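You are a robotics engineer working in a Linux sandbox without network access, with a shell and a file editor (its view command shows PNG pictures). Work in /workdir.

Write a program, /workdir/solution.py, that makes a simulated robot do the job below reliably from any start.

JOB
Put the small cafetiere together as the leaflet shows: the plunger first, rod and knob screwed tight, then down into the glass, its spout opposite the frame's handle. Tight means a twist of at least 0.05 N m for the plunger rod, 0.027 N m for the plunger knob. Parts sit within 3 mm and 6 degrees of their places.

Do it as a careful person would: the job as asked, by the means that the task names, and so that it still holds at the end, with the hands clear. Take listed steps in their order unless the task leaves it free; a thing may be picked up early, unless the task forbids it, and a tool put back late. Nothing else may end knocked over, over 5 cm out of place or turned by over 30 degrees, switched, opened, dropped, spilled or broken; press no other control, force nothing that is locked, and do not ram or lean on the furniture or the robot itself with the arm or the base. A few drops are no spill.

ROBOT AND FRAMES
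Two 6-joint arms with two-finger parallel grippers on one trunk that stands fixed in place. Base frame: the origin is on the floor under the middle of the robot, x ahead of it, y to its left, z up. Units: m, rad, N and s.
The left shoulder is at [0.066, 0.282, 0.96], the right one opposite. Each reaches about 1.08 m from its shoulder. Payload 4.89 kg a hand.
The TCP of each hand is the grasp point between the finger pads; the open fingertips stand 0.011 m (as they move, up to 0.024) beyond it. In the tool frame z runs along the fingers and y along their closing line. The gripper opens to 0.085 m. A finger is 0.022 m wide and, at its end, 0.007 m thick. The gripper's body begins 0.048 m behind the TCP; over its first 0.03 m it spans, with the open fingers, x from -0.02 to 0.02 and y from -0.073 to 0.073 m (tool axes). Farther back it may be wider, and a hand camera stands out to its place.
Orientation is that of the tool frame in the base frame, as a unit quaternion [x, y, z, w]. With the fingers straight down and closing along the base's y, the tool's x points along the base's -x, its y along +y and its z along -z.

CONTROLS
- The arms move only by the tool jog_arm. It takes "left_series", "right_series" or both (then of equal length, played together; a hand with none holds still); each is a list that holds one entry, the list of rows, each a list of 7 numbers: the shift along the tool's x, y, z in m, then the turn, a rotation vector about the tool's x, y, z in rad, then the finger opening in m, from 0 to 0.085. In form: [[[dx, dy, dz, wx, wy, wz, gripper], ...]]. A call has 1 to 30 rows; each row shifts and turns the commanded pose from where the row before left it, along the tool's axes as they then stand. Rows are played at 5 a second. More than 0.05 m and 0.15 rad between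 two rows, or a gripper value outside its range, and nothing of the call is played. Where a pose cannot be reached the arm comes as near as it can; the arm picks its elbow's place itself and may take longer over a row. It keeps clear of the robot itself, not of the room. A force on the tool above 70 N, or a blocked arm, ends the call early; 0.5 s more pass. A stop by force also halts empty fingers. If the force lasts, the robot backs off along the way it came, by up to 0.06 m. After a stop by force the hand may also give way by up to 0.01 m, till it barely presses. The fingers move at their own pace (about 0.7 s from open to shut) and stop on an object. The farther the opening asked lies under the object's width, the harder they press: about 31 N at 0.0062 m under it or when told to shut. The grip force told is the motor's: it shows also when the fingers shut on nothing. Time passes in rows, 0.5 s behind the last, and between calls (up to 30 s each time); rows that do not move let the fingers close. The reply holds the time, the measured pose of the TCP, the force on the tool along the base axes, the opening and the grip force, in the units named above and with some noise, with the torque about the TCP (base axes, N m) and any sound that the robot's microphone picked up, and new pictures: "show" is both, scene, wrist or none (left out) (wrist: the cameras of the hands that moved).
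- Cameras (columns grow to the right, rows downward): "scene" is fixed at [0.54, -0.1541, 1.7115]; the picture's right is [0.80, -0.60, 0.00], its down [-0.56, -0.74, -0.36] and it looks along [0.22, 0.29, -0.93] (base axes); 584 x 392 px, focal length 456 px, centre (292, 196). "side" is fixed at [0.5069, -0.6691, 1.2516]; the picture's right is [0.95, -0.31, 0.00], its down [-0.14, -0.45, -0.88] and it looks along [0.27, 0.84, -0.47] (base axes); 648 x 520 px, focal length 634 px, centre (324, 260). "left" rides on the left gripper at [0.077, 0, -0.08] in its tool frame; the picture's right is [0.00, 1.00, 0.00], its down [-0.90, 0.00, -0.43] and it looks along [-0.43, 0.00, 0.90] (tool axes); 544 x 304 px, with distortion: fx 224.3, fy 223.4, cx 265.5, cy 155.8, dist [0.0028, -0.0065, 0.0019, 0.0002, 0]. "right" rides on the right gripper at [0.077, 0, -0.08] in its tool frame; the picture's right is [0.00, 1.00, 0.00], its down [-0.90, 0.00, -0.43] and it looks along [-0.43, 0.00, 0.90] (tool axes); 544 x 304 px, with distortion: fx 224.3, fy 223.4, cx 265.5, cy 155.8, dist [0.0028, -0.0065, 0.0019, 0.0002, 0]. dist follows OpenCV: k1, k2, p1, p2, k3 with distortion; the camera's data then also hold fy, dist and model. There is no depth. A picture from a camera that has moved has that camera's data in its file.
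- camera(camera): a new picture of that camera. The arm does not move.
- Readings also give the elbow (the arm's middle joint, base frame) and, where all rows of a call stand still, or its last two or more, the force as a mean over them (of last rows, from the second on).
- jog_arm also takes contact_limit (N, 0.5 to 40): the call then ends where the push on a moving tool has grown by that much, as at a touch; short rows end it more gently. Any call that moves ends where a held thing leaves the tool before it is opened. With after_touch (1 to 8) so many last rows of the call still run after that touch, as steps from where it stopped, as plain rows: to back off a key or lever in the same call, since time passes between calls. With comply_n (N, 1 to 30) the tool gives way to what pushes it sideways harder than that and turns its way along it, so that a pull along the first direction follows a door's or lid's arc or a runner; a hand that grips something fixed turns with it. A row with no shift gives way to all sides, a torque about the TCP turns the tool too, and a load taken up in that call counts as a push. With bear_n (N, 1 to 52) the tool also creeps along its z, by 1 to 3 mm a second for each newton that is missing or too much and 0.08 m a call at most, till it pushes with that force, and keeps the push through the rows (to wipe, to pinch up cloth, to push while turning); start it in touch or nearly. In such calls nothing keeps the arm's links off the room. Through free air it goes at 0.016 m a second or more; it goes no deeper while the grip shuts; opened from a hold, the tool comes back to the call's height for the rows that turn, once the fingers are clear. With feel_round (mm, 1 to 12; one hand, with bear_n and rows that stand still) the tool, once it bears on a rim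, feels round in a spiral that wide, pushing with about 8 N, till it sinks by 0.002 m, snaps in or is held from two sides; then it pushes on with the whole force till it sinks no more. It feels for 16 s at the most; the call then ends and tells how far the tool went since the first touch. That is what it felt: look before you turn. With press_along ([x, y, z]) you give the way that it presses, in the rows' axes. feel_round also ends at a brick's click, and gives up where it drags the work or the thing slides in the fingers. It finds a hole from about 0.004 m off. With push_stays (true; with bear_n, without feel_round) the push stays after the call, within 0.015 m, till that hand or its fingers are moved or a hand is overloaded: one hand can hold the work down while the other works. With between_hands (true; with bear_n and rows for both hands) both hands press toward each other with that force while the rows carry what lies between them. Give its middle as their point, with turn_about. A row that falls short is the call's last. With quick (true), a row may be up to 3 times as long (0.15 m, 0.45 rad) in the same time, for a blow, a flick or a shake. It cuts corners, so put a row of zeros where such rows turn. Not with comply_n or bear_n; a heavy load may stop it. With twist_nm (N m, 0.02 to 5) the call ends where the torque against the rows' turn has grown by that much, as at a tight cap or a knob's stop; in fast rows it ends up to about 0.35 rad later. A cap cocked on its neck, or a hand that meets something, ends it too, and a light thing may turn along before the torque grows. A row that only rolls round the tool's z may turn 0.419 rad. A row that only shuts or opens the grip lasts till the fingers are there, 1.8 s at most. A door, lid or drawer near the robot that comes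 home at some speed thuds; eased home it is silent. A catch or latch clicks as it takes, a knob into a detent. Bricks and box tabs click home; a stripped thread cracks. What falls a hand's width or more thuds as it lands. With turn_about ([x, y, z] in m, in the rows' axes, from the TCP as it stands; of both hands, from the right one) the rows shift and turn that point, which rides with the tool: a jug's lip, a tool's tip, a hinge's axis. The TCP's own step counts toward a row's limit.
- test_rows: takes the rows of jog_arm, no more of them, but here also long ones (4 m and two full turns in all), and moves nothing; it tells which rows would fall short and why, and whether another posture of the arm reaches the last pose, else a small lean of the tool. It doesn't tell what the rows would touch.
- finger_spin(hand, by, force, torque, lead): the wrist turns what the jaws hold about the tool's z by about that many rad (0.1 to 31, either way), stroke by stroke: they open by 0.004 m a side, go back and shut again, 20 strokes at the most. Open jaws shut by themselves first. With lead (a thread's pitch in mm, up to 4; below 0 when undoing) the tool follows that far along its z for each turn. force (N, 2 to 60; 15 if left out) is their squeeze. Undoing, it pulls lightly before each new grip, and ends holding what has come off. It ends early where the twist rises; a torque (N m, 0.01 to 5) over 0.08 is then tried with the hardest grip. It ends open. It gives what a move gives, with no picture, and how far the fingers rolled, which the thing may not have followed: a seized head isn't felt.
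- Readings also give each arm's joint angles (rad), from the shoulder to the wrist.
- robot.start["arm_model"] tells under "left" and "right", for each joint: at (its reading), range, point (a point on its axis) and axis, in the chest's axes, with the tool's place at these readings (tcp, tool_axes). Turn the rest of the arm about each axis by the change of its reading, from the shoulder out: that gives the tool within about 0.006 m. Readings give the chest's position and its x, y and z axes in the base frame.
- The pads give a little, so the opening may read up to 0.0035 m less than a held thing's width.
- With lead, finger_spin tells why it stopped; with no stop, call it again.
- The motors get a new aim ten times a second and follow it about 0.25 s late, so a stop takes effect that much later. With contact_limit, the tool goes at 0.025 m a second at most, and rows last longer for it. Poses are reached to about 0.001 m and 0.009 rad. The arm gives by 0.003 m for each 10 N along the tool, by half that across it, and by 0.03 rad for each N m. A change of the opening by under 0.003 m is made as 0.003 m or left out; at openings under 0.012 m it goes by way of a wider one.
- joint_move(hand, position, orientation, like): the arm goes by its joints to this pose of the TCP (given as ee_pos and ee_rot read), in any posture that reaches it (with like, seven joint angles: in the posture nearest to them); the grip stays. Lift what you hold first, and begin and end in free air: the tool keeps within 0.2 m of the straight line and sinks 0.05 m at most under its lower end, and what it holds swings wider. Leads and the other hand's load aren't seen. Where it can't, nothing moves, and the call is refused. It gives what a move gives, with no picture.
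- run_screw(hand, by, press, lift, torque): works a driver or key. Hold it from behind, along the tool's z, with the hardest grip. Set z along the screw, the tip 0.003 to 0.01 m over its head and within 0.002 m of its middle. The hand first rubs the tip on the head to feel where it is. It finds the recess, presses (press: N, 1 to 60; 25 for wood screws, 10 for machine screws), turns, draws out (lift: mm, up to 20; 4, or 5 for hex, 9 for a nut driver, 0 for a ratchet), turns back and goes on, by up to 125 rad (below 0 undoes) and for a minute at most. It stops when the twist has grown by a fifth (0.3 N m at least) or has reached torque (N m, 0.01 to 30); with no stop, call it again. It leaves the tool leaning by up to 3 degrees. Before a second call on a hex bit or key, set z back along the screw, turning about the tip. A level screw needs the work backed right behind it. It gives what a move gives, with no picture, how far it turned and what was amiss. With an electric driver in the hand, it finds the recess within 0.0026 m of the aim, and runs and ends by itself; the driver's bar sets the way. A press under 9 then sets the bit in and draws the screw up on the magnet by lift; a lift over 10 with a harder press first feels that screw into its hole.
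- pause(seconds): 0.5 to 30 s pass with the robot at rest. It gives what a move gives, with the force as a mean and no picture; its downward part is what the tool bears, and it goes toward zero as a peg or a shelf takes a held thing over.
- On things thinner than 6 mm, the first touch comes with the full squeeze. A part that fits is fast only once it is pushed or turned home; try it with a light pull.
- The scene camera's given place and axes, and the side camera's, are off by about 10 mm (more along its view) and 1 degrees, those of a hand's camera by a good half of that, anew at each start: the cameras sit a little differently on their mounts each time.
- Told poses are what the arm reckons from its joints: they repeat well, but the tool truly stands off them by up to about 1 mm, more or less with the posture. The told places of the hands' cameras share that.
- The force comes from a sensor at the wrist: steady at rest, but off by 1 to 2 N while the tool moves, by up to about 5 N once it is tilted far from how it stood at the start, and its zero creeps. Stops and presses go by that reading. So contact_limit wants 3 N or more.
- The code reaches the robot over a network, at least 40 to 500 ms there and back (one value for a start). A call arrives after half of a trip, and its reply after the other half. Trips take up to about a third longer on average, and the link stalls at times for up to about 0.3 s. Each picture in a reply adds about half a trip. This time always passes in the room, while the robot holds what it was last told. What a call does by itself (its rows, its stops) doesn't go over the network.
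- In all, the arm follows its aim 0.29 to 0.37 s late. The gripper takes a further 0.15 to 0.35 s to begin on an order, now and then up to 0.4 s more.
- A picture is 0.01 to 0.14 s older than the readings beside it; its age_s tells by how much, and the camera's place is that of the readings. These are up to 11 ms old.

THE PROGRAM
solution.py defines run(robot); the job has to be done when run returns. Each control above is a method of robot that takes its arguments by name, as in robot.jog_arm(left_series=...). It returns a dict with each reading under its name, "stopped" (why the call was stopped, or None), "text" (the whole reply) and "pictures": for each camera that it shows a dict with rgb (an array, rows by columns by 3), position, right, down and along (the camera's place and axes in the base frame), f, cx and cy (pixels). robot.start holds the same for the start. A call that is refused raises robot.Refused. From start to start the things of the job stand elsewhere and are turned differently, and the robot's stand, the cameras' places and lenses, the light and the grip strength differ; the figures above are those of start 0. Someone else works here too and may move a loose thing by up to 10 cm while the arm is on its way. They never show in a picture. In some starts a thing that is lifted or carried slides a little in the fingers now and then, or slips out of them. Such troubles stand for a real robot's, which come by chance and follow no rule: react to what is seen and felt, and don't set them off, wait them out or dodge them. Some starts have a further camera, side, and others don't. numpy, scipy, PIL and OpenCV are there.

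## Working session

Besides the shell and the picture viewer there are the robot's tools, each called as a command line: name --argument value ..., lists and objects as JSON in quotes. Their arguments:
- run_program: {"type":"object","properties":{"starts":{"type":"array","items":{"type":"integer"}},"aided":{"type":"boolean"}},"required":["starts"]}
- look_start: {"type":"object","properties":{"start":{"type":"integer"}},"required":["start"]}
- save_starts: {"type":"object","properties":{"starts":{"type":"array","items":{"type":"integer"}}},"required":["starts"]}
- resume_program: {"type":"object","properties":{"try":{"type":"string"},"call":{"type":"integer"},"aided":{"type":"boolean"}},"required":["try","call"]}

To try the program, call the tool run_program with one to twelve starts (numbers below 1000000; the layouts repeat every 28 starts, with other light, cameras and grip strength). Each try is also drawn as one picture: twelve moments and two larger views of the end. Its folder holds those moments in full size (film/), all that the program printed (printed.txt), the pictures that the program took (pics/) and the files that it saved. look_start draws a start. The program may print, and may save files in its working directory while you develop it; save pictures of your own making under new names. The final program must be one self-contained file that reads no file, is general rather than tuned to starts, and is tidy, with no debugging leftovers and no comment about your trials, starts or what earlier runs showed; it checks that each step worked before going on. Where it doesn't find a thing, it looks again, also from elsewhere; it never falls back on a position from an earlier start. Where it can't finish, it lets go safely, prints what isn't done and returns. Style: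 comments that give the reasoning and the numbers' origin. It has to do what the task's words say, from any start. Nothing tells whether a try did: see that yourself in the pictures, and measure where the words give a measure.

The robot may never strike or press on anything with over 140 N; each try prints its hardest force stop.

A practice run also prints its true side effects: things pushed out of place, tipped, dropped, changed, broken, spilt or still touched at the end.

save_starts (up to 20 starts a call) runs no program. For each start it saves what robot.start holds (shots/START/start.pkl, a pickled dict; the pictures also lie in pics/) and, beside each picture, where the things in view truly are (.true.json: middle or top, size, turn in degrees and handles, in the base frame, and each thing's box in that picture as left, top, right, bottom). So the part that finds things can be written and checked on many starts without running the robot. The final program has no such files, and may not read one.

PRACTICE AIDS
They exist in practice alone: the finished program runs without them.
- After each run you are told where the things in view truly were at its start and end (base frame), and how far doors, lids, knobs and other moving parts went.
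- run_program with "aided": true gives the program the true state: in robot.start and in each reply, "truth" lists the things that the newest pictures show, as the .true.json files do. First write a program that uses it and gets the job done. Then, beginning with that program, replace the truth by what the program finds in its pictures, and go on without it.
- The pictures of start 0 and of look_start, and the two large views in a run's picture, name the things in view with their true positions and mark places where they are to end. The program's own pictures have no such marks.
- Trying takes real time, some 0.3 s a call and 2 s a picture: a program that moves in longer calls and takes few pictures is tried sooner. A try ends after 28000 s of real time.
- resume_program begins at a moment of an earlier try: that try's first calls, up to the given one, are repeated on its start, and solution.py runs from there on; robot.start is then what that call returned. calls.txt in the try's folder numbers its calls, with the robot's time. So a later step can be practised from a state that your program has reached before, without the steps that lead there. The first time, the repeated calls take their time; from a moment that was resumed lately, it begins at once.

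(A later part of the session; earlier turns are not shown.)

```bash
cd /workdir && cat src/c_scene.py src/d_arm.py
```

```text
# ---------------------------------------------------------------- the bench

CELL = 0.0025
GRID = np.stack(np.meshgrid(np.arange(0.45, 1.2, CELL), np.arange(-0.6, 0.85, CELL), [0.0], indexing="ij"), -1)[:, :, 0]
AHEAD = (GRID[..., 0] > 0.62) & (GRID[..., 0] < 1.0) & (np.abs(GRID[..., 1] - 0.1) < 0.45)   # surely bench


def on_grid(image, points):
    """Values of a map of the bench under points in the room."""
    cells = np.round((points[..., :2] - GRID[0, 0, :2]) / CELL).astype(int).clip(0, np.array(image.shape) - 1)
    return image[cells[..., 0], cells[..., 1]]


def distance_to(mask):
    """For each cell the distance to the mask; inside it the depth, as a negative number."""
    return CELL * (ndimage.distance_transform_edt(~mask) - ndimage.distance_transform_edt(mask))


def largest(mask):
    labels, count = ndimage.label(mask)
    return labels == 1 + np.argmax(np.bincount(labels.ravel(), minlength=count + 2)[1:])


def tint(view, points):
    """Brightness, warmth (red over blue) and green at these points, as logarithms relative to the
    bench in the same picture: that takes out each camera's exposure and colour cast."""
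    basis = np.array([[1 / 3, 1, -0.5], [1 / 3, 0, 1], [1 / 3, -1, -0.5]])
    if view.bench is None:
        bench = view.colours((GRID + UP * TABLE)[AHEAD][::23])
        bench = bench if np.isfinite(bench).any() else view.rgb.reshape(-1, 3)
        view.bench = np.nanmedian(np.log(bench + 8) @ basis, axis=0)
    return np.log(view.colours(points) + 8) @ basis - view.bench


class Survey:
    """Several views of the bench, laid onto level planes: what lies at a plane's height
    falls on the same spot in all of them, and everything else is smeared out."""

    def __init__(self, views):
        self.views = views
        self.field = functools.lru_cache(maxsize=None)(self.edge_field)

    def edge_field(self, z):
        """Per cell a complex number: the edge's strength, and twice the angle of its normal."""
        total = seen = 0
        for view in self.views:
            pixels = view.project(GRID + UP * z)
            gx, gy, slope, free = (view.sample(a, pixels) for a in (view.gx, view.gy, view.slope, view.free))
            rate = (np.gradient(pixels, axis=0) + 1j * np.gradient(pixels, axis=1)).astype(np.complex64)
            angle = ((gx * rate[..., :1] + gy * rate[..., 1:]) ** 2).sum(axis=-1)
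            clear = np.maximum(slope - 1.5 * view.noise, 0)
            total = total + free * clear / (clear + 1.5 * view.noise) * angle / (np.abs(angle) + 1e-9)
            seen = seen + free
        return total / np.maximum(seen, 2)

    def rings(self, shape, foot):
        """Per cell: how well the shape's widest circles show there, its foot at this height."""
        x, y = CELL * np.mgrid[-18:19, -18:19]
        ring = np.exp(-((np.hypot(x, y) - shape.radius) / CELL) ** 2)
        kernel = ring / ring.sum() * np.exp(2j * np.arctan2(y, x))
        heights = foot + shape.profile[shape.profile[:, 0] == shape.radius, 1]
        field = np.mean([self.field(round(z / 0.005) * 0.005) for z in heights], axis=0)
        return sum(cv2.filter2D(part(field), -1, part(kernel)) for part in (np.real, np.imag))

    def front_edge(self):
        """Where the bench begins: the x of the longest straight edge that runs across in front."""
        rows, columns = np.arange(10, 140)[:, None], np.arange(100, 400)       # x to 0.8, y from -0.35 to 0.4
        edges = self.field(TABLE).real
        score = [edges[rows + np.round(slant * (columns - 250)).astype(int), columns].mean(axis=1)
                 for slant in np.linspace(-0.06, 0.06, 25)]
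        return GRID[rows[np.max(score, axis=0).argmax(), 0], 0, 0]


def surface(thing, views):
    """How the thing's top looks: brightness, warmth and green (see tint), and how strongly
    the colour changes four times round the axis, as the cross plate's spokes make it do."""
    shape, a = thing.shape, np.linspace(0, 2 * np.pi, 48, endpoint=False)
    r = shape.radius * np.linspace(0.4, 0.75, 4)[:, None]
    upper = shape.profile[len(shape.profile) - 1 - shape.profile[::-1, 0].argmax():][::-1]
    points = thing.world(np.stack([r * np.cos(a), r * np.sin(a), np.interp(r, *upper.T) + 0 * a], -1))
    looks = []
    for view in views:
        colours = tint(view, points)
        if np.isfinite(colours).all():
            waves = np.abs(np.fft.rfft(colours.mean(axis=0), axis=0)).sum(axis=1) ** 2
            looks.append([*np.median(colours, axis=(0, 1)), waves[[4, 8]].sum() / waves[2:].sum()])
    return np.median(looks, axis=0) if looks else None


def mark(thing, views):
    """The bearing of the frame's black handle, or of the glass's red scale, which runs down
    from its spout; and how much darker or redder than the rest of the circle it is."""
    if thing.name == FRAME:
        line, channel, most = [(50, 82), (58, 82), (66, 81), (74, 74), (76, 62), (75, 50), (74, 38)], 0, 1.0
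    else:
        line, channel, most = [(34.3, z) for z in range(44, 110, 6)], 2, 0.15
    (r, z), a = np.array(line).T[..., None] / 1000, np.radians(np.arange(360))
    points = thing.world(np.stack([r * np.cos(a), r * np.sin(a), z + 0 * a], -1))
    total = count = 1e-9
    for view in views:
        signs = -tint(view, points)[..., channel]
        # A view counts by how far apart it shows neighbouring bearings, across the mark.
        pixels = view.project(points)
        along, round_it = unit(np.gradient(pixels, axis=0) + 1e-9), np.roll(pixels, 1, axis=1) - pixels
        weights = np.abs(along[..., 0] * round_it[..., 1] - along[..., 1] * round_it[..., 0]) * np.isfinite(signs)
        if weights.any():
            total = total + (weights * np.nan_to_num(signs - np.nanmedian(signs)).clip(-most, most)).sum(axis=0)
            count = count + weights.sum(axis=0)
    round_it = total / (count + 0.2 * np.mean(count)) + np.zeros(360)
    round_it = ndimage.gaussian_filter1d(round_it - np.median(round_it), 2, mode="wrap")
    peak, near = round_it.argmax(), np.arange(-15, 16)
    weights = np.maximum(round_it[(peak + near) % 360] - 0.55 * round_it[peak], 1e-9)
    return np.radians(peak + near @ weights / weights.sum()), round_it[peak] / most


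def with_handle(frame, views, spread):
    """Fit the frame with its handle, both where that was thought to be and where it looks darkest."""
    bearings = [mark(frame, views)[0], *([frame.bearing] if frame.handled else [])]
    return max((locate(frame.facing(b + d), views, spread) for b in bearings for d in (-0.06, 0, 0.06)), key=lambda t: t.support)


def likeness(thing, views):
    """0 to 1: does what lies there look like this part? Outlines alone cannot tell the
    discs apart, nor the two lids. Each limit lies midway between the looks it parts."""
    if thing.shape is not SHAPES[thing.name]:
        margin = 9.0                       # what has been put together is told by its outline
    elif thing.name in (GLASS, FRAME):
        margin = (mark(thing, views)[1] - (0.4 if thing.name == FRAME else 0.12)) / 0.04
    elif (look := surface(thing, views)) is None:
        margin = -1.0
    else:
        bright, _, green, four = look
        dark, gold, cross = (-0.4 - bright) / 0.08, (green - 0.12) / 0.03, (four - 0.21) / 0.05
        margin = {CROSS: min(cross, -gold, -dark), FINE: gold, COARSE: dark, SPIRAL: -max(dark, gold, cross),
                  STRAINER: dark, DOME: -max(dark, gold, cross), KNOB: dark - 1}.get(thing.name, 9)
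    return float(1 / (1 + np.exp(-np.clip(margin, -9, 9))))


class Bench:
    """What stands where: the job's parts, the rack, the side wall, and whatever else is not bare bench."""

    def __init__(self):
        self.things, self.pegs = {}, []
        self.front = self.wall = self.bare = self.rack = self.strange = None

    def chart(self, survey):
        """Map the bare bench, its edges and the wooden rack."""
        plain, wood, seen = (np.zeros(GRID.shape[:2]) for _ in range(3))
        for view in survey.views:
            bright, warm, _ = np.moveaxis(tint(view, GRID + UP * TABLE), -1, 0)
            slope = view.sample(cv2.blur(view.slope, (3, 3)), view.project(GRID + UP * TABLE))
            plain += (np.abs(warm) < 0.14) & (bright > -0.7) & (bright < 0.35) & (slope < 3 * view.noise + 1)
            bright, warm, _ = np.moveaxis(tint(view, GRID + UP * BOARD), -1, 0)
            wood += (warm > 0.42) & (bright > -0.2)
            seen += np.isfinite(warm)
        self.front = survey.front_edge()
        on_bench = GRID[..., 0] > self.front
        # A shadow or a tall thing covers a spot in some views only, so two plain sightings prove it bare.
        self.bare = largest(ndimage.binary_opening((plain >= np.clip(seen / 2, 1, 2)) & on_bench, iterations=2))
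        self.wall = np.percentile([GRID[0, row.nonzero()[0][-1], 1] for row in self.bare if row.any()], 75)
        board = largest(ndimage.binary_closing((wood > 0.5 * seen) & on_bench, iterations=2)
                        & ndimage.binary_dilation(AHEAD, iterations=30))
        corners = cv2.boxPoints(cv2.minAreaRect(cv2.findNonZero(board.astype(np.uint8))))
        self.rack = distance_to(cv2.fillConvexPoly(np.zeros(board.shape, np.uint8), corners.round().astype(np.int32), 1) > 0)

    def rest(self, name, points):
        """The height of this part's foot where it rests level at these places."""
        on_rack = {FINE: PEGS, COARSE: PEGS, SPIRAL: PEGS, ROD: TABLE + 0.004}.get(name, BOARD)
        return np.where(on_grid(self.rack, points) < 0, on_rack, TABLE)

    def place(self, thing, views, spread):
        """Fit a part that rests near this place. One that lies across the rack's edge may lean on it."""
        guesses = [thing]
        edge = on_grid(self.rack, thing.foot)
        if thing.name in LEANERS and thing.shape is SHAPES[thing.name] and -0.01 < edge < thing.shape.radius + 0.005:
            a = np.linspace(0, 2 * np.pi, 24, endpoint=False)
            round_it = np.c_[np.cos(a), np.sin(a), 0 * a]
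            away = unit(on_grid(self.rack, thing.foot + 0.01 * round_it) @ round_it)
            guesses += [thing.moved(level(thing.foot, TABLE + thing.shape.radius * np.sin(lean)), unit(UP + away * np.tan(lean)))
                        for lean in (0.1, 0.25, 0.4)]
        fits = [locate(g, views, spread) for g in guesses]
        return max(fits, key=lambda t: t.support - 0.03 * (t.axis[2] < 1 - 1e-6))

    def find(self, name, shape, survey, others, near=None, lift=0.0):
        """The part, fitted at the likeliest of the places where its circles show; None if none will do.
        near is where it was last seen, lift how far over the bench it stands."""
        rest = self.rest(name, GRID) + lift
        score = sum((rest == z) * survey.rings(shape, z) for z in np.unique(rest))
        if name in LEANERS:
            beside = (self.rack > 0) & (self.rack < shape.radius)
            score = np.maximum(score, 1.5 * beside * survey.rings(shape, (TABLE + BOARD) / 2))
        # Parts lie on the rack or amid bare bench, which rules out the leaflets' drawings of them.
        score *= (self.rack < 0) | ((distance_to(self.bare) < 0.05) & (GRID[..., 0] > self.front))
        score *= (self.rack < 0) | (name != ROD)
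        if near is not None:
            score *= np.hypot(*(GRID - near).T[:2]).T < 0.15
        for other in others:
            score *= np.hypot(*(GRID - other.foot).T[:2]).T > max(other.shape.radius, shape.radius)
        peaks = np.argwhere((score == ndimage.maximum_filter(score, 13)) & (score > 0.02))
        best, most = None, 0.2
        for cell in sorted(map(tuple, peaks), key=lambda cell: -score[cell])[:8]:
            thing = self.place(Thing(name, level(GRID[cell], rest[cell]), shape=shape), survey.views, 0.006)
            merit = thing.support * likeness(thing, survey.views)
            if merit > most:
                best, most = thing, merit
        return best

    def columns(self, ignore=()):
        return [c for name, thing in self.things.items() if name not in ignore for c in thing.columns()] + self.pegs

    def mark_strange(self):
        """All that covers the bench and is no part of the job is strange, and is kept clear of."""
        known = self.rack < 0.02
        for x, y, radius, top in self.columns():
            known |= np.hypot(GRID[..., 0] - x, GRID[..., 1] - y) < radius + 0.025 + 0.3 * (top - TABLE)
        strange = ~self.bare & ~known & (GRID[..., 0] > self.front + 0.03)
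        self.strange = distance_to(ndimage.binary_opening(strange, iterations=3))

    def clearance(self, points, ignore=()):
        """How far the nearest obstacle is from each point. Heights are known better
        than places, so the room above a thing counts double, that above the rack threefold."""
        z = points[:, 2]
        strange = on_grid(self.strange, points)
        # A strange thing is taken to be 0.05 high at its edge and to rise twice as fast as it
        # widens, up to 0.28: that covers the mill's parts and the leaning leaflets.
        room = np.maximum(strange, (z - TABLE - np.minimum(0.05 - 2 * np.minimum(strange, 0), 0.28)) / 2)
        room = np.minimum(room, self.wall - points[:, 1])
        room = np.minimum(room, np.maximum(on_grid(self.rack, points), 3 * (z - BOARD)))
        room = np.minimum(room, np.where(z < TABLE, z - TABLE, np.inf))
        for x, y, radius, top in self.columns(ignore):
            room = np.minimum(room, np.maximum(np.hypot(points[:, 0] - x, points[:, 1] - y) - radius, 2 * (z - top)))
        return room


# ---------------------------------------------------------------- the arms

DOWN = np.diag([-1.0, 1.0, -1.0])      # fingers straight down, the camera on the robot's side
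ROLL = 2.9                             # the wrist rolls 3.05 either way; this much is used
STRETCH = 0.803                        # upper arm and forearm span 0.817; this keeps the elbow bent


class Pose:
    """Where a hand's TCP is and how its tool axes lie."""

    def __init__(self, tcp, tool):
        self.tcp, self.tool = np.array(tcp, float), tool

    def shifted(self, shift):
        return Pose(self.tcp + shift, self.tool)

    def swung(self, pivot, angle):
        """Turned about the vertical through the pivot; clockwise from above is negative."""
        swing = turn(UP * angle)
        return Pose(pivot + swing @ (self.tcp - pivot), swing @ self.tool)

    def world(self, points):
        return self.tcp + points @ self.tool.T


def tool_axes(heading, pitch=0.0, bank=0.0):
    """Fingers down, then pitched forward, away from the camera's side, then turned to the heading."""
    return turn(UP * heading) @ turn([bank, -pitch, 0]) @ DOWN


@functools.lru_cache(maxsize=None)
def gripper_points(opening):
    """Points on the hand's surface, close enough together that the rod cannot slip between them."""
    points = []
    for block in gripper_blocks(opening):
        for axis in range(3):
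            spacing = 0.008 if block[..., 2].min() > -0.02 else 0.013
            count = 2 + int(np.linalg.norm(np.diff(block[tuple(slice(None, None, n - 1) for n in block.shape[:3])],
                                                   axis=axis), axis=-1).max() / spacing)
            block = np.linspace(*np.moveaxis(block, axis, 0), count, axis=axis)
        outer = np.ones(block.shape[:3], bool)
        outer[1:-1, 1:-1, 1:-1] = False
        points.append(block[outer])
    return np.vstack(points)


class Hold:
    """How a part sits in a hand: its foot and its axis in the tool frame, and how far it could slide down
    there. Once it is gripped, also the opening on it, the opening that frees it, and the hand's pose then."""

    def __init__(self, thing, foot, axis, slack):
        self.thing, self.foot, self.axis, self.slack = thing, foot, unit(axis), slack
        self.width = self.wide = self.origin = None

    def pose(self, foot, heading, axis=UP):
        """The hand's pose that has the part at this place."""
        tool = tipped(axis) @ turn(UP * heading) @ tipped(DOWN @ self.axis).T @ DOWN
        return Pose(foot - tool @ self.foot, tool)

    def part(self, pose):
        return self.thing.moved(pose.world(self.foot), pose.tool @ self.axis)

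    def skin(self):
        """The part's surface in the tool frame, both as it was gripped and slid down."""
        points = self.foot + self.thing.shape.skin() @ (DOWN @ tipped(DOWN @ self.axis)).T
        return np.vstack([points, points - self.slack * self.axis])


class Arm:
    """One arm: its reach, the pose it was last told, and its readings."""

    def __init__(self, robot, name):
        self.robot, self.name, self.side = robot, name, 1 if name == "left" else -1
        self.base = np.add(robot.start["chest position"], robot.start["arm_model"][name]["point"][0])
        self.read(robot.start)
        self.told, self.gap, self.hold = self.pose, min(self.opening, 0.085), None
        picture = robot.start["pictures"][name]
        self.eye = (picture["position"] - self.pose.tcp) @ self.pose.tool
        self.eye_axes = self.pose.tool.T @ np.array([picture[k] for k in ("right", "down", "along")]).T
        self.mount = np.zeros(6)

    def read(self, reply):
        key = self.name + "_"
        self.pose = Pose(reply[key + "ee_pos"], Rotation.from_quat(reply[key + "ee_rot"]).as_matrix())
        self.force, self.opening = np.array(reply[key + "contact_force"]), reply[key + "opening"]

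    def view(self, reply=None):
        """A picture of this hand's camera; a still row brings the readings that go with it."""
        reply = reply or self.robot.jog_arm(**{self.name + "_series": [self.rows([self.gap])]}, show="wrist")
        self.read(reply)
        self.picture = reply["pictures"][self.name]
        return self.preview()

    def preview(self):
        """The last picture as if taken now: it tells what a picture would hide."""
        view = View(self.picture, self)
        if self.hold:
            view.hide(self.pose.world(self.hold.skin()))
        return view

    def posture(self, pose):
        """Inverse kinematics with the link lengths of arm_model. Gives whether the pose is within
        reach, the arm's bearing, the wrist's roll and the middles of wrist and forearm."""
        wrist = pose.tcp - 0.242 * pose.tool[:, 2]
        span = max(apart(wrist, self.base), 0.2)
        bearing = np.arctan2(*(wrist - self.base)[1::-1]) + self.side * np.arcsin(0.1333 / span)
        across = np.array([-np.sin(bearing), np.cos(bearing), 0])
        hinge = np.cross(pose.tool[:, 2], across)
        bend, hinge = np.linalg.norm(hinge), unit(hinge)      # bend 0: the wrist is singular
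        roll = np.arctan2(np.cross(-hinge, pose.tool[:, 0]) @ pose.tool[:, 2], -hinge @ pose.tool[:, 0])
        inner = wrist - 0.1 * hinge
        end = inner + self.side * 0.1333 * across
        reached = 0.3 < np.linalg.norm(end - self.base) < STRETCH and abs(roll) < ROLL + 0.03 and bend > 0.55
        links = [wrist + 0.08 * pose.tool[:, 2], wrist, inner, (inner + end) / 2, end, end + 0.1 * unit(self.base - end)]
        return reached, bearing, roll, np.array(links)

    def reaches(self, *poses):
        return all(self.posture(pose)[0] for pose in poses)

    def upright(self, tcp, roll):
        """The pose with the fingers straight down and the wrist at this roll."""
        return Pose(tcp, tool_axes(self.posture(Pose(tcp, DOWN))[1] - roll))

    def height(self, pose):
        """The height of the held part's foot at this pose."""
        return self.hold.part(pose).foot[2]

    def line(self, start, end, speed=0.045, pivot=np.zeros(3)):
        """The poses of the rows from start to end. Heading and lean change evenly, so a held part stays
        upright, and the heading goes the way round that the wrist's roll allows. The pivot, a point
        of the tool frame, moves straight."""
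        ends = []
        for pose in (start, end):
            lean = tipped(-pose.tool[:, 2])
            heading = rotvec(lean.T @ pose.tool @ DOWN)[2]
            bank, pitch, _ = turn(-UP * heading) @ rotvec(lean) * (1, -1, 1)
            _, bearing, roll, _ = self.posture(pose)
            ends.append(np.array([*pose.world(pivot), bearing - roll + wrap(heading - bearing + roll), pitch, bank]))
        change = ends[1] - ends[0]
        angle = np.hypot(change[3] * (1 + 0.1 * np.abs(ends[0][4:]).sum()), np.abs(change[4:]).sum())
        count = 1 + int(max(np.linalg.norm(change[:3]) / speed, angle / 0.135))   # rows end at 0.05 m, 0.15 rad
        poses = [Pose(p[:3], tool_axes(*p[3:])) for p in np.linspace(*ends, count + 1)[1:]]
        return [pose.shifted(-pose.tool @ pivot) for pose in poses]

    @staticmethod
    def rolls(start, angle):
        """This pose of an upright hand, and the rows that roll it from there; such a row may turn 0.419."""
        return [start.swung(start.tcp, a) for a in np.linspace(0, angle, 2 + int(abs(angle) / 0.41))]

    def rows(self, steps):
        """Rows for a list of poses and finger openings. Each row starts where the rounded
        rows before it really lead, so the rounding never adds up."""
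        rows = []
        for step in steps:
            shift = spin = np.zeros(3)
            if isinstance(step, Pose):
                shift = np.round((step.tcp - self.told.tcp) @ self.told.tool, 4)
                spin = np.round(rotvec(self.told.tool.T @ step.tool), 3)
                if abs(spin[2]) > 0.15:                    # a long row may only roll
                    shift, spin = np.zeros(3), spin * UP
                self.told = Pose(self.told.world(shift), self.told.tool @ turn(spin))
            else:
                self.gap = step
            rows.append([float(v) for v in (*shift, *spin, self.gap)])
        return rows

    def play(self, steps, **options):
        """Go through the steps. Returns why the robot stopped early, or None."""
        for first in range(0, len(steps), 30):
            reply = self.robot.jog_arm(**{self.name + "_series": [self.rows(steps[first:first + 30])]}, **options)
            self.read(reply)
            if reply["stopped"]:
                self.told = self.pose          # after a stop the robot holds the pose it got to
                return reply["stopped"]
        return None

    def go(self, *goals, **way):
        """Move through free air and come to rest; a goal is a pose or a finger opening.
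        A still row at each goal keeps the lagging arm from cutting the corner."""
        steps, last = [], self.told
        for goal in goals:
            steps += self.line(last, goal, **way) + [goal] if isinstance(goal, Pose) else [goal]
            last = goal if isinstance(goal, Pose) else last
        stopped = self.play(steps)
        # The robot's own aim is never told, so rows are reckoned on from where the hand has come to rest.
        self.told = self.pose
        if stopped or np.linalg.norm(self.pose.tcp - last.tcp) > 0.012:
            raise Trouble(f"the {self.name} hand did not get where it was sent ({stopped})")

    def settle(self, goal):
        """Go there, and take out the error that the readings then show, also at the far end of a held part."""
        self.go(goal, speed=0.02)
        tip = self.hold.foot if self.hold else np.zeros(3)
        if np.linalg.norm(goal.world(tip) - self.pose.world(tip)) > 0.0003:
            self.go(goal)

    def lower(self, depth, speed=0.0015, limit=3.5):
        """Go down by this much, or until something is touched; tells whether. The stop takes 0.3 s,
        and the arm gives 1 mm for about 2 N, so each mm of a row adds about 3 N to the limit."""
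        return self.play(self.line(self.told, self.told.shifted(-UP * depth), speed), contact_limit=limit) is not None

    def press(self, force, zero):
        """Bear down with this force; zero is the sensor's reading in free air. Arm and pads
        give 1 mm for 2 to 4 N, so steps of 1 mm for each 3.5 N missing do not overshoot."""
        for _ in range(5):
            missing = force - (self.force[2] - zero)
            if missing < 0.8:
                break
            self.play([self.told.shifted(-UP * min(missing / 3500, 0.003)), self.gap, self.gap])

    def ease(self):
        """The pose that takes the push off again."""
        return Pose(level(self.told.tcp, self.pose.tcp[2]), self.told.tool)

    def swing(self, pivot, angle, step, **options):
        """Turn clockwise about the vertical through the pivot; tells whether the twist stopped it."""
        count = int(np.ceil(angle / step))
        spin = np.round(-angle / count * UP @ self.told.tool, 3)
        reply = self.robot.jog_arm(**{self.name + "_series": [[[0.0, 0.0, 0.0, *map(float, spin), self.gap]] * count]},
                                   turn_about=[float(v) for v in (pivot - self.told.tcp) @ self.told.tool], **options)
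        self.read(reply)
        swing = turn(self.told.tool @ spin * count)
        self.told = self.pose if reply["stopped"] else Pose(pivot + swing @ (self.told.tcp - pivot), swing @ self.told.tool)
        return bool(reply["stopped"])
```

```bash
cd /workdir && cat src/e_plan.py; sed -n 1,260p src/f_job.py
```

```text
# ---------------------------------------------------------------- grips and ways

class Grip:
    """How a part is taken (mm). low: the fingers' lowest corner over its foot. width: what the
    opening then reads. wide: the opening on the way there. pitches: the leans of the hand that
    may be used, best first. deep: how far up the pads it lies, where not at their very end."""

    def __init__(self, low, width, wide, pitches, deep=0):
        self.low, self.width, self.wide, self.deep = np.array([low, width, wide, deep]) / 1000
        self.pitches = pitches
        self.shut = max(self.width - 0.007, 0.0) if self.width > 0.03 else 0.0   # 6.2 mm under: full force

    def hold(self, thing, pitch):
        axis = UP @ tool_axes(0, pitch)
        # A pitched pad is lowest at one corner, so the part goes near that corner.
        corner = 0.0 if self.deep else 0.011 * np.sign(pitch)
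        touch = np.array([np.clip(0.03 * pitch, -0.007, 0.007) * (not self.deep), 0, fingertip(self.width) - self.deep])
        low = max(self.low, TABLE + 0.0006 - thing.foot[2]) + (touch[0] - corner) * axis[0]
        return Hold(thing, touch - low * axis, axis, min(thing.shape.height - self.low, 0.03))


LEANS = (0, -0.3, 0.3, -0.55, 0.55, -0.75, 0.75, -0.95, 0.9)     # a pitched hand reaches farther
DISC = Grip(-4, 58.8, 69, (0, -0.2, 0.2, -0.4, 0.4, 0.6))
GRIPS = {
    FINE: DISC, COARSE: DISC, SPIRAL: DISC,
    ROD: Grip(102, 6, 30, (0, 0.18, -0.18, 0.35, -0.35, 0.55)),
    # With a pitch of 0.55 the rod passes the palm, and the lid can be led all the way down.
    STRAINER: Grip(17.5, 18.7, 40, (0.55, 0.7, *LEANS[:4], *LEANS[-2:])),
    DOME: Grip(15.5, 22.3, 42, (0.55, 0.7, *LEANS[:4], *LEANS[-2:])),
    KNOB: Grip(3, 24, 42, LEANS),
    # From above the pads would meet the lid; from the side they take the glass under it and over the frame.
    GLASS: Grip(103, 67, 85, (0.95, 1.15), deep=13),
    FRAME: Grip(76, 75, 85, LEANS),
}
# Grips on the standing plunger. The rod's thin shaft slips in the pads at 0.05 N m, its socket holds 0.08.
SOCKET = Grip(23, 12.7, 28, (0.68, 0.6))
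BY_SHAFT = Grip(120, 6, 30, LEANS)
BY_KNOB = Grip(161, 24, 42, LEANS)
HEADINGS = np.radians(np.arange(0, 360, 15))


class Planner:
    """Chooses hands, grips and ways that are within reach and clear of everything."""

    def __init__(self, arms, bench):
        self.arms, self.bench = arms, bench

    def room(self, arm, pose, opening, ignore=(), load=None):
        """The least clearance of hand, arm and load at this pose; below zero where out of reach."""
        reached, _, _, links = arm.posture(pose)
        if not reached:
            return -1.0
        hand = gripper_points(round(opening, 3))
        # The hand's body and its camera are known only to about 6 mm; the arm's links are 0.1 thick.
        points = pose.world(hand) - UP * 0.006 * (hand[:, 2:] < -0.04)
        if load:
            points = np.vstack([points, pose.world(load.skin())])
        return min(self.bench.clearance(points, ignore).min(), self.bench.clearance(links - 0.03 * UP).min() - 0.05)

    def above(self, pose, height, load=None):
        """The pose, raised until hand and load are over this height."""
        points = np.vstack([gripper_points(0.03), *([load.skin()] if load else [])])
        return pose.shifted(UP * max(height - pose.world(points)[:, 2].min(), 0))

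    def aloft(self, pose, load=None):
        """The pose, raised over every part, so that it is safe even if one has been moved."""
        tops = [t.top for name, t in self.bench.things.items() if not load or name != load.thing.name]
        return self.above(pose, max(tops) + 0.015, load)

    def costs(self, arm, hold, grip, place, ignore, swing=0.0, load=None):
        """For each heading, how awkward it is to have the part at this place (inf: impossible).
        swing is how far the hand must be able to turn clockwise from there."""
        costs = np.full(len(HEADINGS), np.inf)
        for i, heading in enumerate(HEADINGS):
            pose = hold.pose(place.foot, heading, place.axis)
            if arm.reaches(self.aloft(pose, load).shifted(0.005 * UP)):
                room = self.room(arm, pose, grip.wide, ignore)
                if room > 0.004:
                    costs[i] = 0.03 / min(room, 0.03) + 0.1 * abs(arm.posture(pose)[2])
        turns = int(np.ceil(swing / HEADINGS[1]))
        return np.max([np.roll(costs, k) for k in range(turns + 1)], axis=0)

    def transfer(self, thing, grip, target, onto=None, swing=0.0):
        """The best arm, hold and two headings to take the thing and bring it to the target.
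        If the target has a bearing, the thing is turned as near to it as the arm allows. None if there are none."""
        best, least = None, np.inf
        for arm, (rank, pitch) in itertools.product(self.arms, enumerate(grip.pitches)):
            if 0.5 * rank + 2 > least:
                continue
            hold = grip.hold(thing, pitch)
            take = self.costs(arm, hold, grip, thing, [thing.name], swing if target is thing else 0, hold)
            put = take if target is thing else self.costs(arm, hold, grip, target, [thing.name, onto], swing, hold)
            change = HEADINGS - HEADINGS[:, None]
            if target is not thing and target.bearing is not None:
                miss = np.maximum(np.abs(wrap(thing.bearing + change - target.bearing)) - HEADINGS[1] / 2, 0)
                extra = 6 * (miss > 0) + 2 * miss
                put = np.max([put, np.roll(put, 1), np.roll(put, -1)], axis=0)     # room to trim the heading
                if apart(thing.foot, target.foot) < 0.01:          # turned on the spot, through all the headings between
                    for (i, j), angle in np.ndenumerate(wrap(change)):
                        between = np.linspace(0, angle, len(HEADINGS)) / HEADINGS[1]
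                        extra[i, j] += take[(i + between.round().astype(int)) % len(HEADINGS)].max()
            else:
                extra = 0.1 * np.abs(wrap(change))
            if thing.bearing is not None:      # no finger is to come within 30 degrees of the handle, better none of the spout
                take = np.where(np.abs(np.sin(HEADINGS - thing.bearing)) > 0.87, take + (np.inf if thing.handled else 4), take)
            total = take[:, None] + put + extra + 0.5 * rank
            i, j = np.unravel_index(total.argmin(), total.shape)
            if total[i, j] < least:
                best, least = (arm, hold, HEADINGS[i], HEADINGS[j]), total[i, j]
        return best

    def route(self, arm, goal):
        """Poses that lead the hand straight up, across over all the parts, and down to the goal."""
        start, end = (self.aloft(pose, arm.hold) for pose in (arm.told, goal))
        while not arm.reaches(start) and start.tcp[2] > arm.told.tcp[2]:
            start = start.shifted(-0.005 * UP)
        ways = [[start, end]]
        for back in (0.1, 0.2):            # nearer to the robot there is room to turn the hand
            ways.append([start, *(p.shifted(back * unit(level(arm.base - p.tcp, 0) * (1, 1, 0)) + 0.01 * UP)
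                                  for p in (start, end)), end])
        ignore = [arm.hold.thing.name] if arm.hold else []
        for way in ways:
            poses = [p for a, b in zip(way, way[1:]) for p in arm.line(a, b)]
            if all(self.room(arm, pose, max(arm.gap, 0.04), ignore, arm.hold) > 0.004 for pose in poses):
                return [p for p, before in zip([*way, goal], [arm.told, *way])
                        if np.linalg.norm(p.tcp - before.tcp) + np.abs(p.tool - before.tool).sum() > 1e-3]
        raise Trouble(f"the {arm.name} hand has no clear way")

    def viewpoint(self, arm, pose, thing):
        """The pose near this one, and as high, from which the camera sees most of the thing."""
        view = arm.preview()
        seen = thing.moved(view.tcp + view.tool @ ((thing.foot - pose.tcp) @ pose.tool), view.tool @ (thing.axis @ pose.tool))
        ahead = unit(np.cross(pose.tool[:, 1], UP))
        shifts = [a * ahead + b * np.cross(UP, ahead) for a in np.arange(-0.12, 0.061, 0.03) for b in (0, -0.05, 0.05, -0.1, 0.1)]
        merits = [view.share(seen, view.tool @ (shift @ pose.tool)) - 3 * np.linalg.norm(shift) for shift in shifts]
        ignore = [arm.hold.thing.name] if arm.hold else []
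        for i in np.argsort(merits)[::-1]:
            ends = [pose.shifted(shifts[i]), self.aloft(pose.shifted(shifts[i]), arm.hold)]
            if all(self.room(arm, p, arm.gap, ignore, arm.hold) > 0.012 for p in [*ends, pose.shifted(shifts[i] / 2)]):
                return ends[0]
        return pose

    def free_spots(self, thing):
        """Up to ten places for the thing, 0.035 apart, with room all round and within reach; the best first."""
        spots = GRID[::4, ::4].reshape(-1, 3) + UP * TABLE
        spots = np.vstack([level(thing.foot, TABLE), spots[(spots[:, 0] < 0.95) & (np.abs(spots[:, 1]) < 0.5)]])
        size = 0.085 if thing.name == FRAME else max(thing.shape.radius, 0.03)
        near, far = np.sort([np.hypot(*(spots - arm.base).T[:2]) for arm in self.arms], axis=0)
        low, high = (self.bench.clearance(spots + UP * z, [thing.name]) for z in (0.001, 0.07))
        inside = spots[:, 0] - self.bench.front
        # An upright hand reaches 0.87 from its shoulder's axis at the knob's height, a pitched one 0.97.
        merit = np.minimum(low - size, 0.04) + 0.5 * np.minimum(high, 0.13) + 0.5 * np.minimum(inside, 0.1) - (near > 0.86)
        if thing.name == CROSS:                # both hands work on it, and leaving it where it is saves a move
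            merit -= 0.5 * np.maximum(far - 0.86, 0) + (far > 0.96)
            merit[0] += 0.025 * (thing.foot[2] < TABLE + 0.001)
        else:
            merit -= 0.5 * np.linalg.norm(spots - spots[0], axis=1)
        merit[np.minimum(low, inside - 0.005) < size + 0.018] = -np.inf
        best = []
        while len(best) < 10 and np.isfinite(merit.max()):
            best.append(spots[merit.argmax()])
            merit[np.linalg.norm(spots - best[-1], axis=1) < 0.035] = -np.inf
        return best


# ---------------------------------------------------------------- the job

# Survey stops: the left hand, the right hand, the opening. The pads hide another part of the picture at each.
SURVEY = [((0.70, 0.35), (0.70, -0.02), 0.085), ((0.70, 0.15), (0.70, -0.25), 0.06),
          ((0.85, 0.15), (0.85, -0.25), 0.02), ((0.85, 0.35), (0.81, -0.02), 0.04)]
# Offsets (mm) to try when a part lands on its post instead of over it; the holes have about 1 mm of play.
PECKS = [(0, 0)] + [(r * np.cos(a), r * np.sin(a)) for r, n in ((1.1, 6), (2.2, 10)) for a in 2 * np.pi * np.arange(n) / n]
FOUND = 0.28                   # a part's outline gets a support of 0.35 and more, bare bench and clutter under 0.25
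THREAD = 46.0                  # both threads are 5 mm long at a pitch of 0.8 mm: 39 rad, and up to a turn to catch
TIGHT = 0.06                   # N m: over both the rod's 0.05 and the knob's 0.027
SWING = 0.75                   # the turn for tightening: the twist builds up within 0.3 rad


class Job:
    def __init__(self, robot):
        self.robot = robot
        self.arms = [Arm(robot, "left"), Arm(robot, "right")]
        self.bench = Bench()
        self.planner = Planner(self.arms, self.bench)
        self.fitted = []                   # the parts that are in their places; the cross plate stands for the plunger
        self.unsure = None                 # the part that is on its way there, but has not been seen there
        self.turned = {ROD: 0.0, KNOB: 0.0}
        self.fresh = False                 # whether the present step began with a survey

    @property
    def things(self):
        return self.bench.things

    @property
    def framed(self):
        return GLASS in self.fitted

    def shape(self, name):
        """A part's shape with all that has been put on it or into it."""
        if name == CROSS:
            return built([part for part in self.fitted if part in SEATS])
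        return FILLED if name == GLASS and CROSS in self.fitted else SHAPES[name]

    def grip(self, name):
        """How to carry a part as it now is."""
        if name != CROSS:
            return GRIPS[name]
        if ROD in self.fitted:
            return BY_KNOB if KNOB in self.fitted else BY_SHAFT
        return Grip(1000 * SEATS[[FINE, COARSE, SPIRAL, ROD][len(self.fitted)]] + 3, 5, 22, LEANS)      # by the stud

    # ------------------------------------------------------------ looking

    def tour(self, nudge):
        """Pictures of the whole bench from both hands, which go round it side by side."""
        views = [[], []]
        for *spots, gap in SURVEY:
            goals = [Pose([x + nudge, y - nudge, 1.0], DOWN) for x, y in spots]
            lines = [arm.line(arm.told, goal) for arm, goal in zip(self.arms, goals)]
            count = max(5, *map(len, lines)) + 2
            for first in range(0, count, 30):
                series = {}
                for arm, line in zip(self.arms, lines):
                    arm.gap = gap
                    series[arm.name + "_series"] = [arm.rows((line + line[-1:] * count)[first:min(first + 30, count)])]
                reply = self.robot.jog_arm(**series, show="wrist")
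            for arm, own in zip(self.arms, views):
                own.append(arm.view(reply))
                arm.told = arm.pose if reply["stopped"] else arm.told
        return views

    def find(self, survey):
        """All that stands on the bench by itself, and the names of the parts that were not found."""
        # The plainest parts are looked for first, which leaves fewer places for the faint ones.
        names = [n for n in (FINE, COARSE, FRAME, KNOB, STRAINER, CROSS, SPIRAL, ROD, DOME)
                 if n not in self.fitted and not (n == FRAME and self.framed)] + [GLASS]
        found = {}
        for name in sorted(names, key=lambda n: self.shape(n) is SHAPES[n]):
            near = None if self.shape(name) is SHAPES[name] else self.things[name].foot
            if thing := self.bench.find(name, self.shape(name), survey, found.values(), near, FRAME_FLOOR * self.framed):
                found[name] = thing
        return found, [name for name in names if name not in found]

    def survey(self):
        """Find every part that is still loose; look again from other places while one is missing."""
        for arm in self.arms if self.things else ():
            self.park(arm)
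        for nudge in (0, -0.04, -0.08):
            left, right = self.tour(nudge)
            if self.bench.bare is None:
                calibrate(left), calibrate(right)
            survey = Survey(left + right)
            self.bench.chart(survey)
            found, missing = self.find(survey)
            if missing and self.unsure:        # then that part may be in its place after all
                self.fitted.append(self.unsure)
                found, others = self.find(survey)
                if others or not self.sits(self.unsure, found, survey.views):
                    self.fitted.pop()
                else:
                    missing = []
            self.note('survey', missing, *[f'{n[:9]}{n[10:11]}{self.err(t)}{t.support:.2f}' for n, t in found.items()])  #DEV
            if not missing:
                if self.framed:
                    found[FRAME] = self.things[FRAME].moved(level(found[GLASS].foot, TABLE))
                for name in (GLASS, FRAME):
                    if self.things and (self.framed or apart(found[name].foot, self.things[name].foot) < 0.01):
                        found[name].bearing = self.things[name].bearing
                self.bench.things, self.unsure, self.fresh = found, None, True
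                self.orient(GLASS, survey.views), self.orient(FRAME, survey.views)
                self.bench.mark_strange()
                return
        raise Trouble("cannot find the " + ", the ".join(missing))

    def orient(self, name, views):
        """Take the bearing of spout or handle from these views, if they show it clearly."""
        thing, glass = self.things[name], self.things[GLASS]
        if glass.shape is FILLED:
            skin = FILLED.skin()
            views = [view.without(glass.world(skin[skin[:, 2] >= LID])) for view in views]
        if name == FRAME:
            seen = with_handle(thing, views, 0.003)
            clear = mark(seen, views)[1]
            if thing.bearing is None or clear > 0.45:
                self.things[FRAME] = seen
            bearing = seen.bearing  #DEV
        else:
            bearing, clear = mark(glass, views)
            if thing.bearing is None or clear > 0.2:
                self.things[GLASS] = glass.facing(bearing)
        self.note('   bearing', name, round(np.degrees(bearing) % 360, 1), round(clear, 2), 'was', thing.bearing and round(np.degrees(thing.bearing) % 360, 1), 'true', (self.robot.truth.get(name, {}).get('yaw', np.nan) + 180 * (name == GLASS)) % 360, self.err(self.things[name]))  #DEV

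    def measure(self, name, views, spread):
        """Fit a part anew in these views."""
        before = self.things[name]
        thing = locate(before, views, spread)
        moved = apart(thing.foot, before.foot) > 0.005
        self.note('look', name, 'moved', ((thing.foot - before.foot) * 1e3).round(1), 'sup', round(thing.support, 2), 'share', round(views[0].outline(thing)[3], 2), 'err', self.err(thing))  #DEV
        if thing.support < FOUND * (1 if moved else 0.7):      # a faint outline will do right where the part was
            raise Trouble(f"the {name} is not where it was")
        if name not in (GLASS, FRAME):
            self.things[name] = thing
        elif moved or unit(views[0].eye - level(thing.foot, thing.top))[2] > 0.6:
            # A flat line of sight tells little about the distance to a rim, so then only a clear change counts.
            self.things[name] = thing
            self.orient(name, views)

    def look(self, arm, name, spread):
        """Measure a part from where the hand is. Returns the view."""
        view = arm.view()
        if arm.hold:
            self.check_hold(arm)
        self.measure(name, [view], spread)
        return view

    def circle(self, name):
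        """Measure the glass or the frame from three sides, so that neither spout nor handle can hide."""
        foot, views = self.things[name].foot, []
        arm, other = sorted(self.arms, key=lambda a: apart(a.base, foot))
        self.park(other)
        for roll in (-2.1, 0, 2.1):
            spot = foot + 0.04 * arm.upright(foot, roll).tool[:, 0]        # towards the camera's side
            spot += max(apart(spot, arm.base) - 0.84, 0) * unit(level(arm.base - spot, 0))
            pose = self.planner.aloft(arm.upright(spot, roll))
            if self.planner.room(arm, pose, arm.gap) > 0.012:
                arm.go(*self.planner.route(arm, pose))
                views.append(arm.view())
        self.measure(name, views or [arm.view()], 0.02)
        if self.framed:
            self.things[FRAME].foot = level(self.things[GLASS].foot, TABLE)
            self.orient(FRAME, views)

    def look_round(self, view, name):
        """Someone may have moved one of the part's neighbours, perhaps into the hand's way."""
        for other in self.things.values():
            held = any(arm.hold and arm.hold.thing.name == other.name for arm in self.arms)
            if not held and 0.02 < apart(other.foot, self.things[name].foot) < 0.25 and view.outline(other)[3] > 0.7:
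                support = locate(other, [view], 0.006).support
                self.note('      neighbour', other.name, round(view.outline(other)[3], 2), round(support, 2))  #DEV
                if support < 0.6 * FOUND:
                    raise Trouble(f"the {other.name} is not where it was")

    def sits(self, name, things, views):
        """Does this part show in its place?"""
        if name == GLASS:
            return apart(things[GLASS].foot, self.things[FRAME].foot) < 0.01
        part = Thing(DOME, things[GLASS].foot + LID * UP) if name == CROSS else Thing(name, things[CROSS].foot + SEATS[name] * UP)
        self.note('   sits', name, round(locate(part, views, 0.003).support, 2))  #DEV
        return locate(part, views, 0.003).support > FOUND

    def check_hold(self, arm):
        """Is the part still in the fingers?"""
        if arm.opening < arm.hold.width - 0.002:
            name, arm.hold = arm.hold.thing.name, None
            raise Trouble(f"the {name} slipped out of the fingers")
        self.inhand(arm)  #DEV

    # ------------------------------------------------------------ moving

    def park(self, arm):
        """Out of the other hand's way, and away from the bench."""
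        rest = Pose([0.43, 0.33 if arm.side > 0 else -0.46, 1.08], DOWN)       # a wall stands on the left
        if np.linalg.norm(arm.told.tcp - rest.tcp) > 0.02:
            arm.go(*self.planner.route(arm, rest))

    def visit(self, arm, name, pose_at):
        """Bring the hand close over a part, looking at it first from aloft, then from near.
        pose_at gives the hand's working pose for the part as it was last seen."""
        self.park(next(other for other in self.arms if other is not arm))
        thing = self.things[name]
        arm.go(*self.planner.route(arm, self.planner.viewpoint(arm, self.planner.aloft(pose_at(thing), arm.hold), thing)))
        view = self.look(arm, name, 0.02)
        if not self.fresh:
            self.look_round(view, name)
        thing = self.things[name]
        near = self.planner.viewpoint(arm, self.planner.above(pose_at(thing), thing.top + 0.015, arm.hold), thing)
        arm.go(Pose(level(near.tcp, max(near.tcp[2], arm.told.tcp[2])), near.tool), near)
        self.look(arm, name, 0.003)
        pose = pose_at(self.things[name])
        arm.settle(Pose(level(pose.tcp, arm.told.tcp[2]), pose.tool))
        return self.things[name]

    def grasp(self, arm, hold, heading, grip):
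        """Look at the part, go down round it and shut the fingers. Returns the force sensor's zero there."""
        name, arm.gap = hold.thing.name, grip.wide
        thing = hold.thing = self.visit(arm, name, lambda t: hold.pose(t.foot, heading, t.axis))
        pose = hold.pose(thing.foot, heading, thing.axis)
        if arm.lower(arm.told.tcp[2] - pose.tcp[2] - 0.002, speed=0.005, limit=7):
            raise Trouble(f"the fingers met something on their way down to the {name}")
        arm.told = arm.pose
        arm.go(pose)
        zero = arm.force[2]
        arm.go(grip.shut)
        hold.width, hold.origin, hold.wide = arm.opening, arm.told, grip.wide
        if abs(hold.width - grip.width) > 0.0035:
            arm.go(grip.wide)
            raise Trouble(f"the fingers shut to {hold.width:.4f} m at the {name}, which is {grip.width:.4f} m wide")
        return zero

    def lift(self, move, grip):
        """Pick a part up as planned."""
        arm, hold, here, _ = move
        self.note('take', hold.thing.name, arm.name, 'pitch', round(np.arcsin(-hold.axis[0]), 2), np.degrees(move[2:]).round())  #DEV
        self.grasp(arm, hold, here, grip)
        arm.hold = hold
        self.held(arm)  #DEV
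        arm.go(arm.told.shifted(0.02 * UP), speed=0.01)
        if abs(hold.thing.foot[2] - PEGS) < 0.002:
            self.bench.pegs.append((*hold.thing.foot[:2], 0.006, PEGS + 0.015))

    def shift(self, name, spots):
        """Carry a part to the first of these spots on the bench that a hand can bring it to; tells whether."""
        thing, grip = self.things[name], self.grip(name)
        for spot in spots:
            if apart(spot, thing.foot) < 0.02 and thing.foot[2] < TABLE + 0.001:
                return True
            if move := self.planner.transfer(thing, grip, Thing(name, spot)):
                self.note('shift', name, spot)  #DEV
                arm, hold, here, there = move
                self.lift(move, grip)
                self.put_down(arm, hold.pose(spot, there))
                self.things[name] = Thing(name, spot, UP, thing.bearing and thing.bearing + there - here, thing.shape)
                self.draw_back(arm, name)
```

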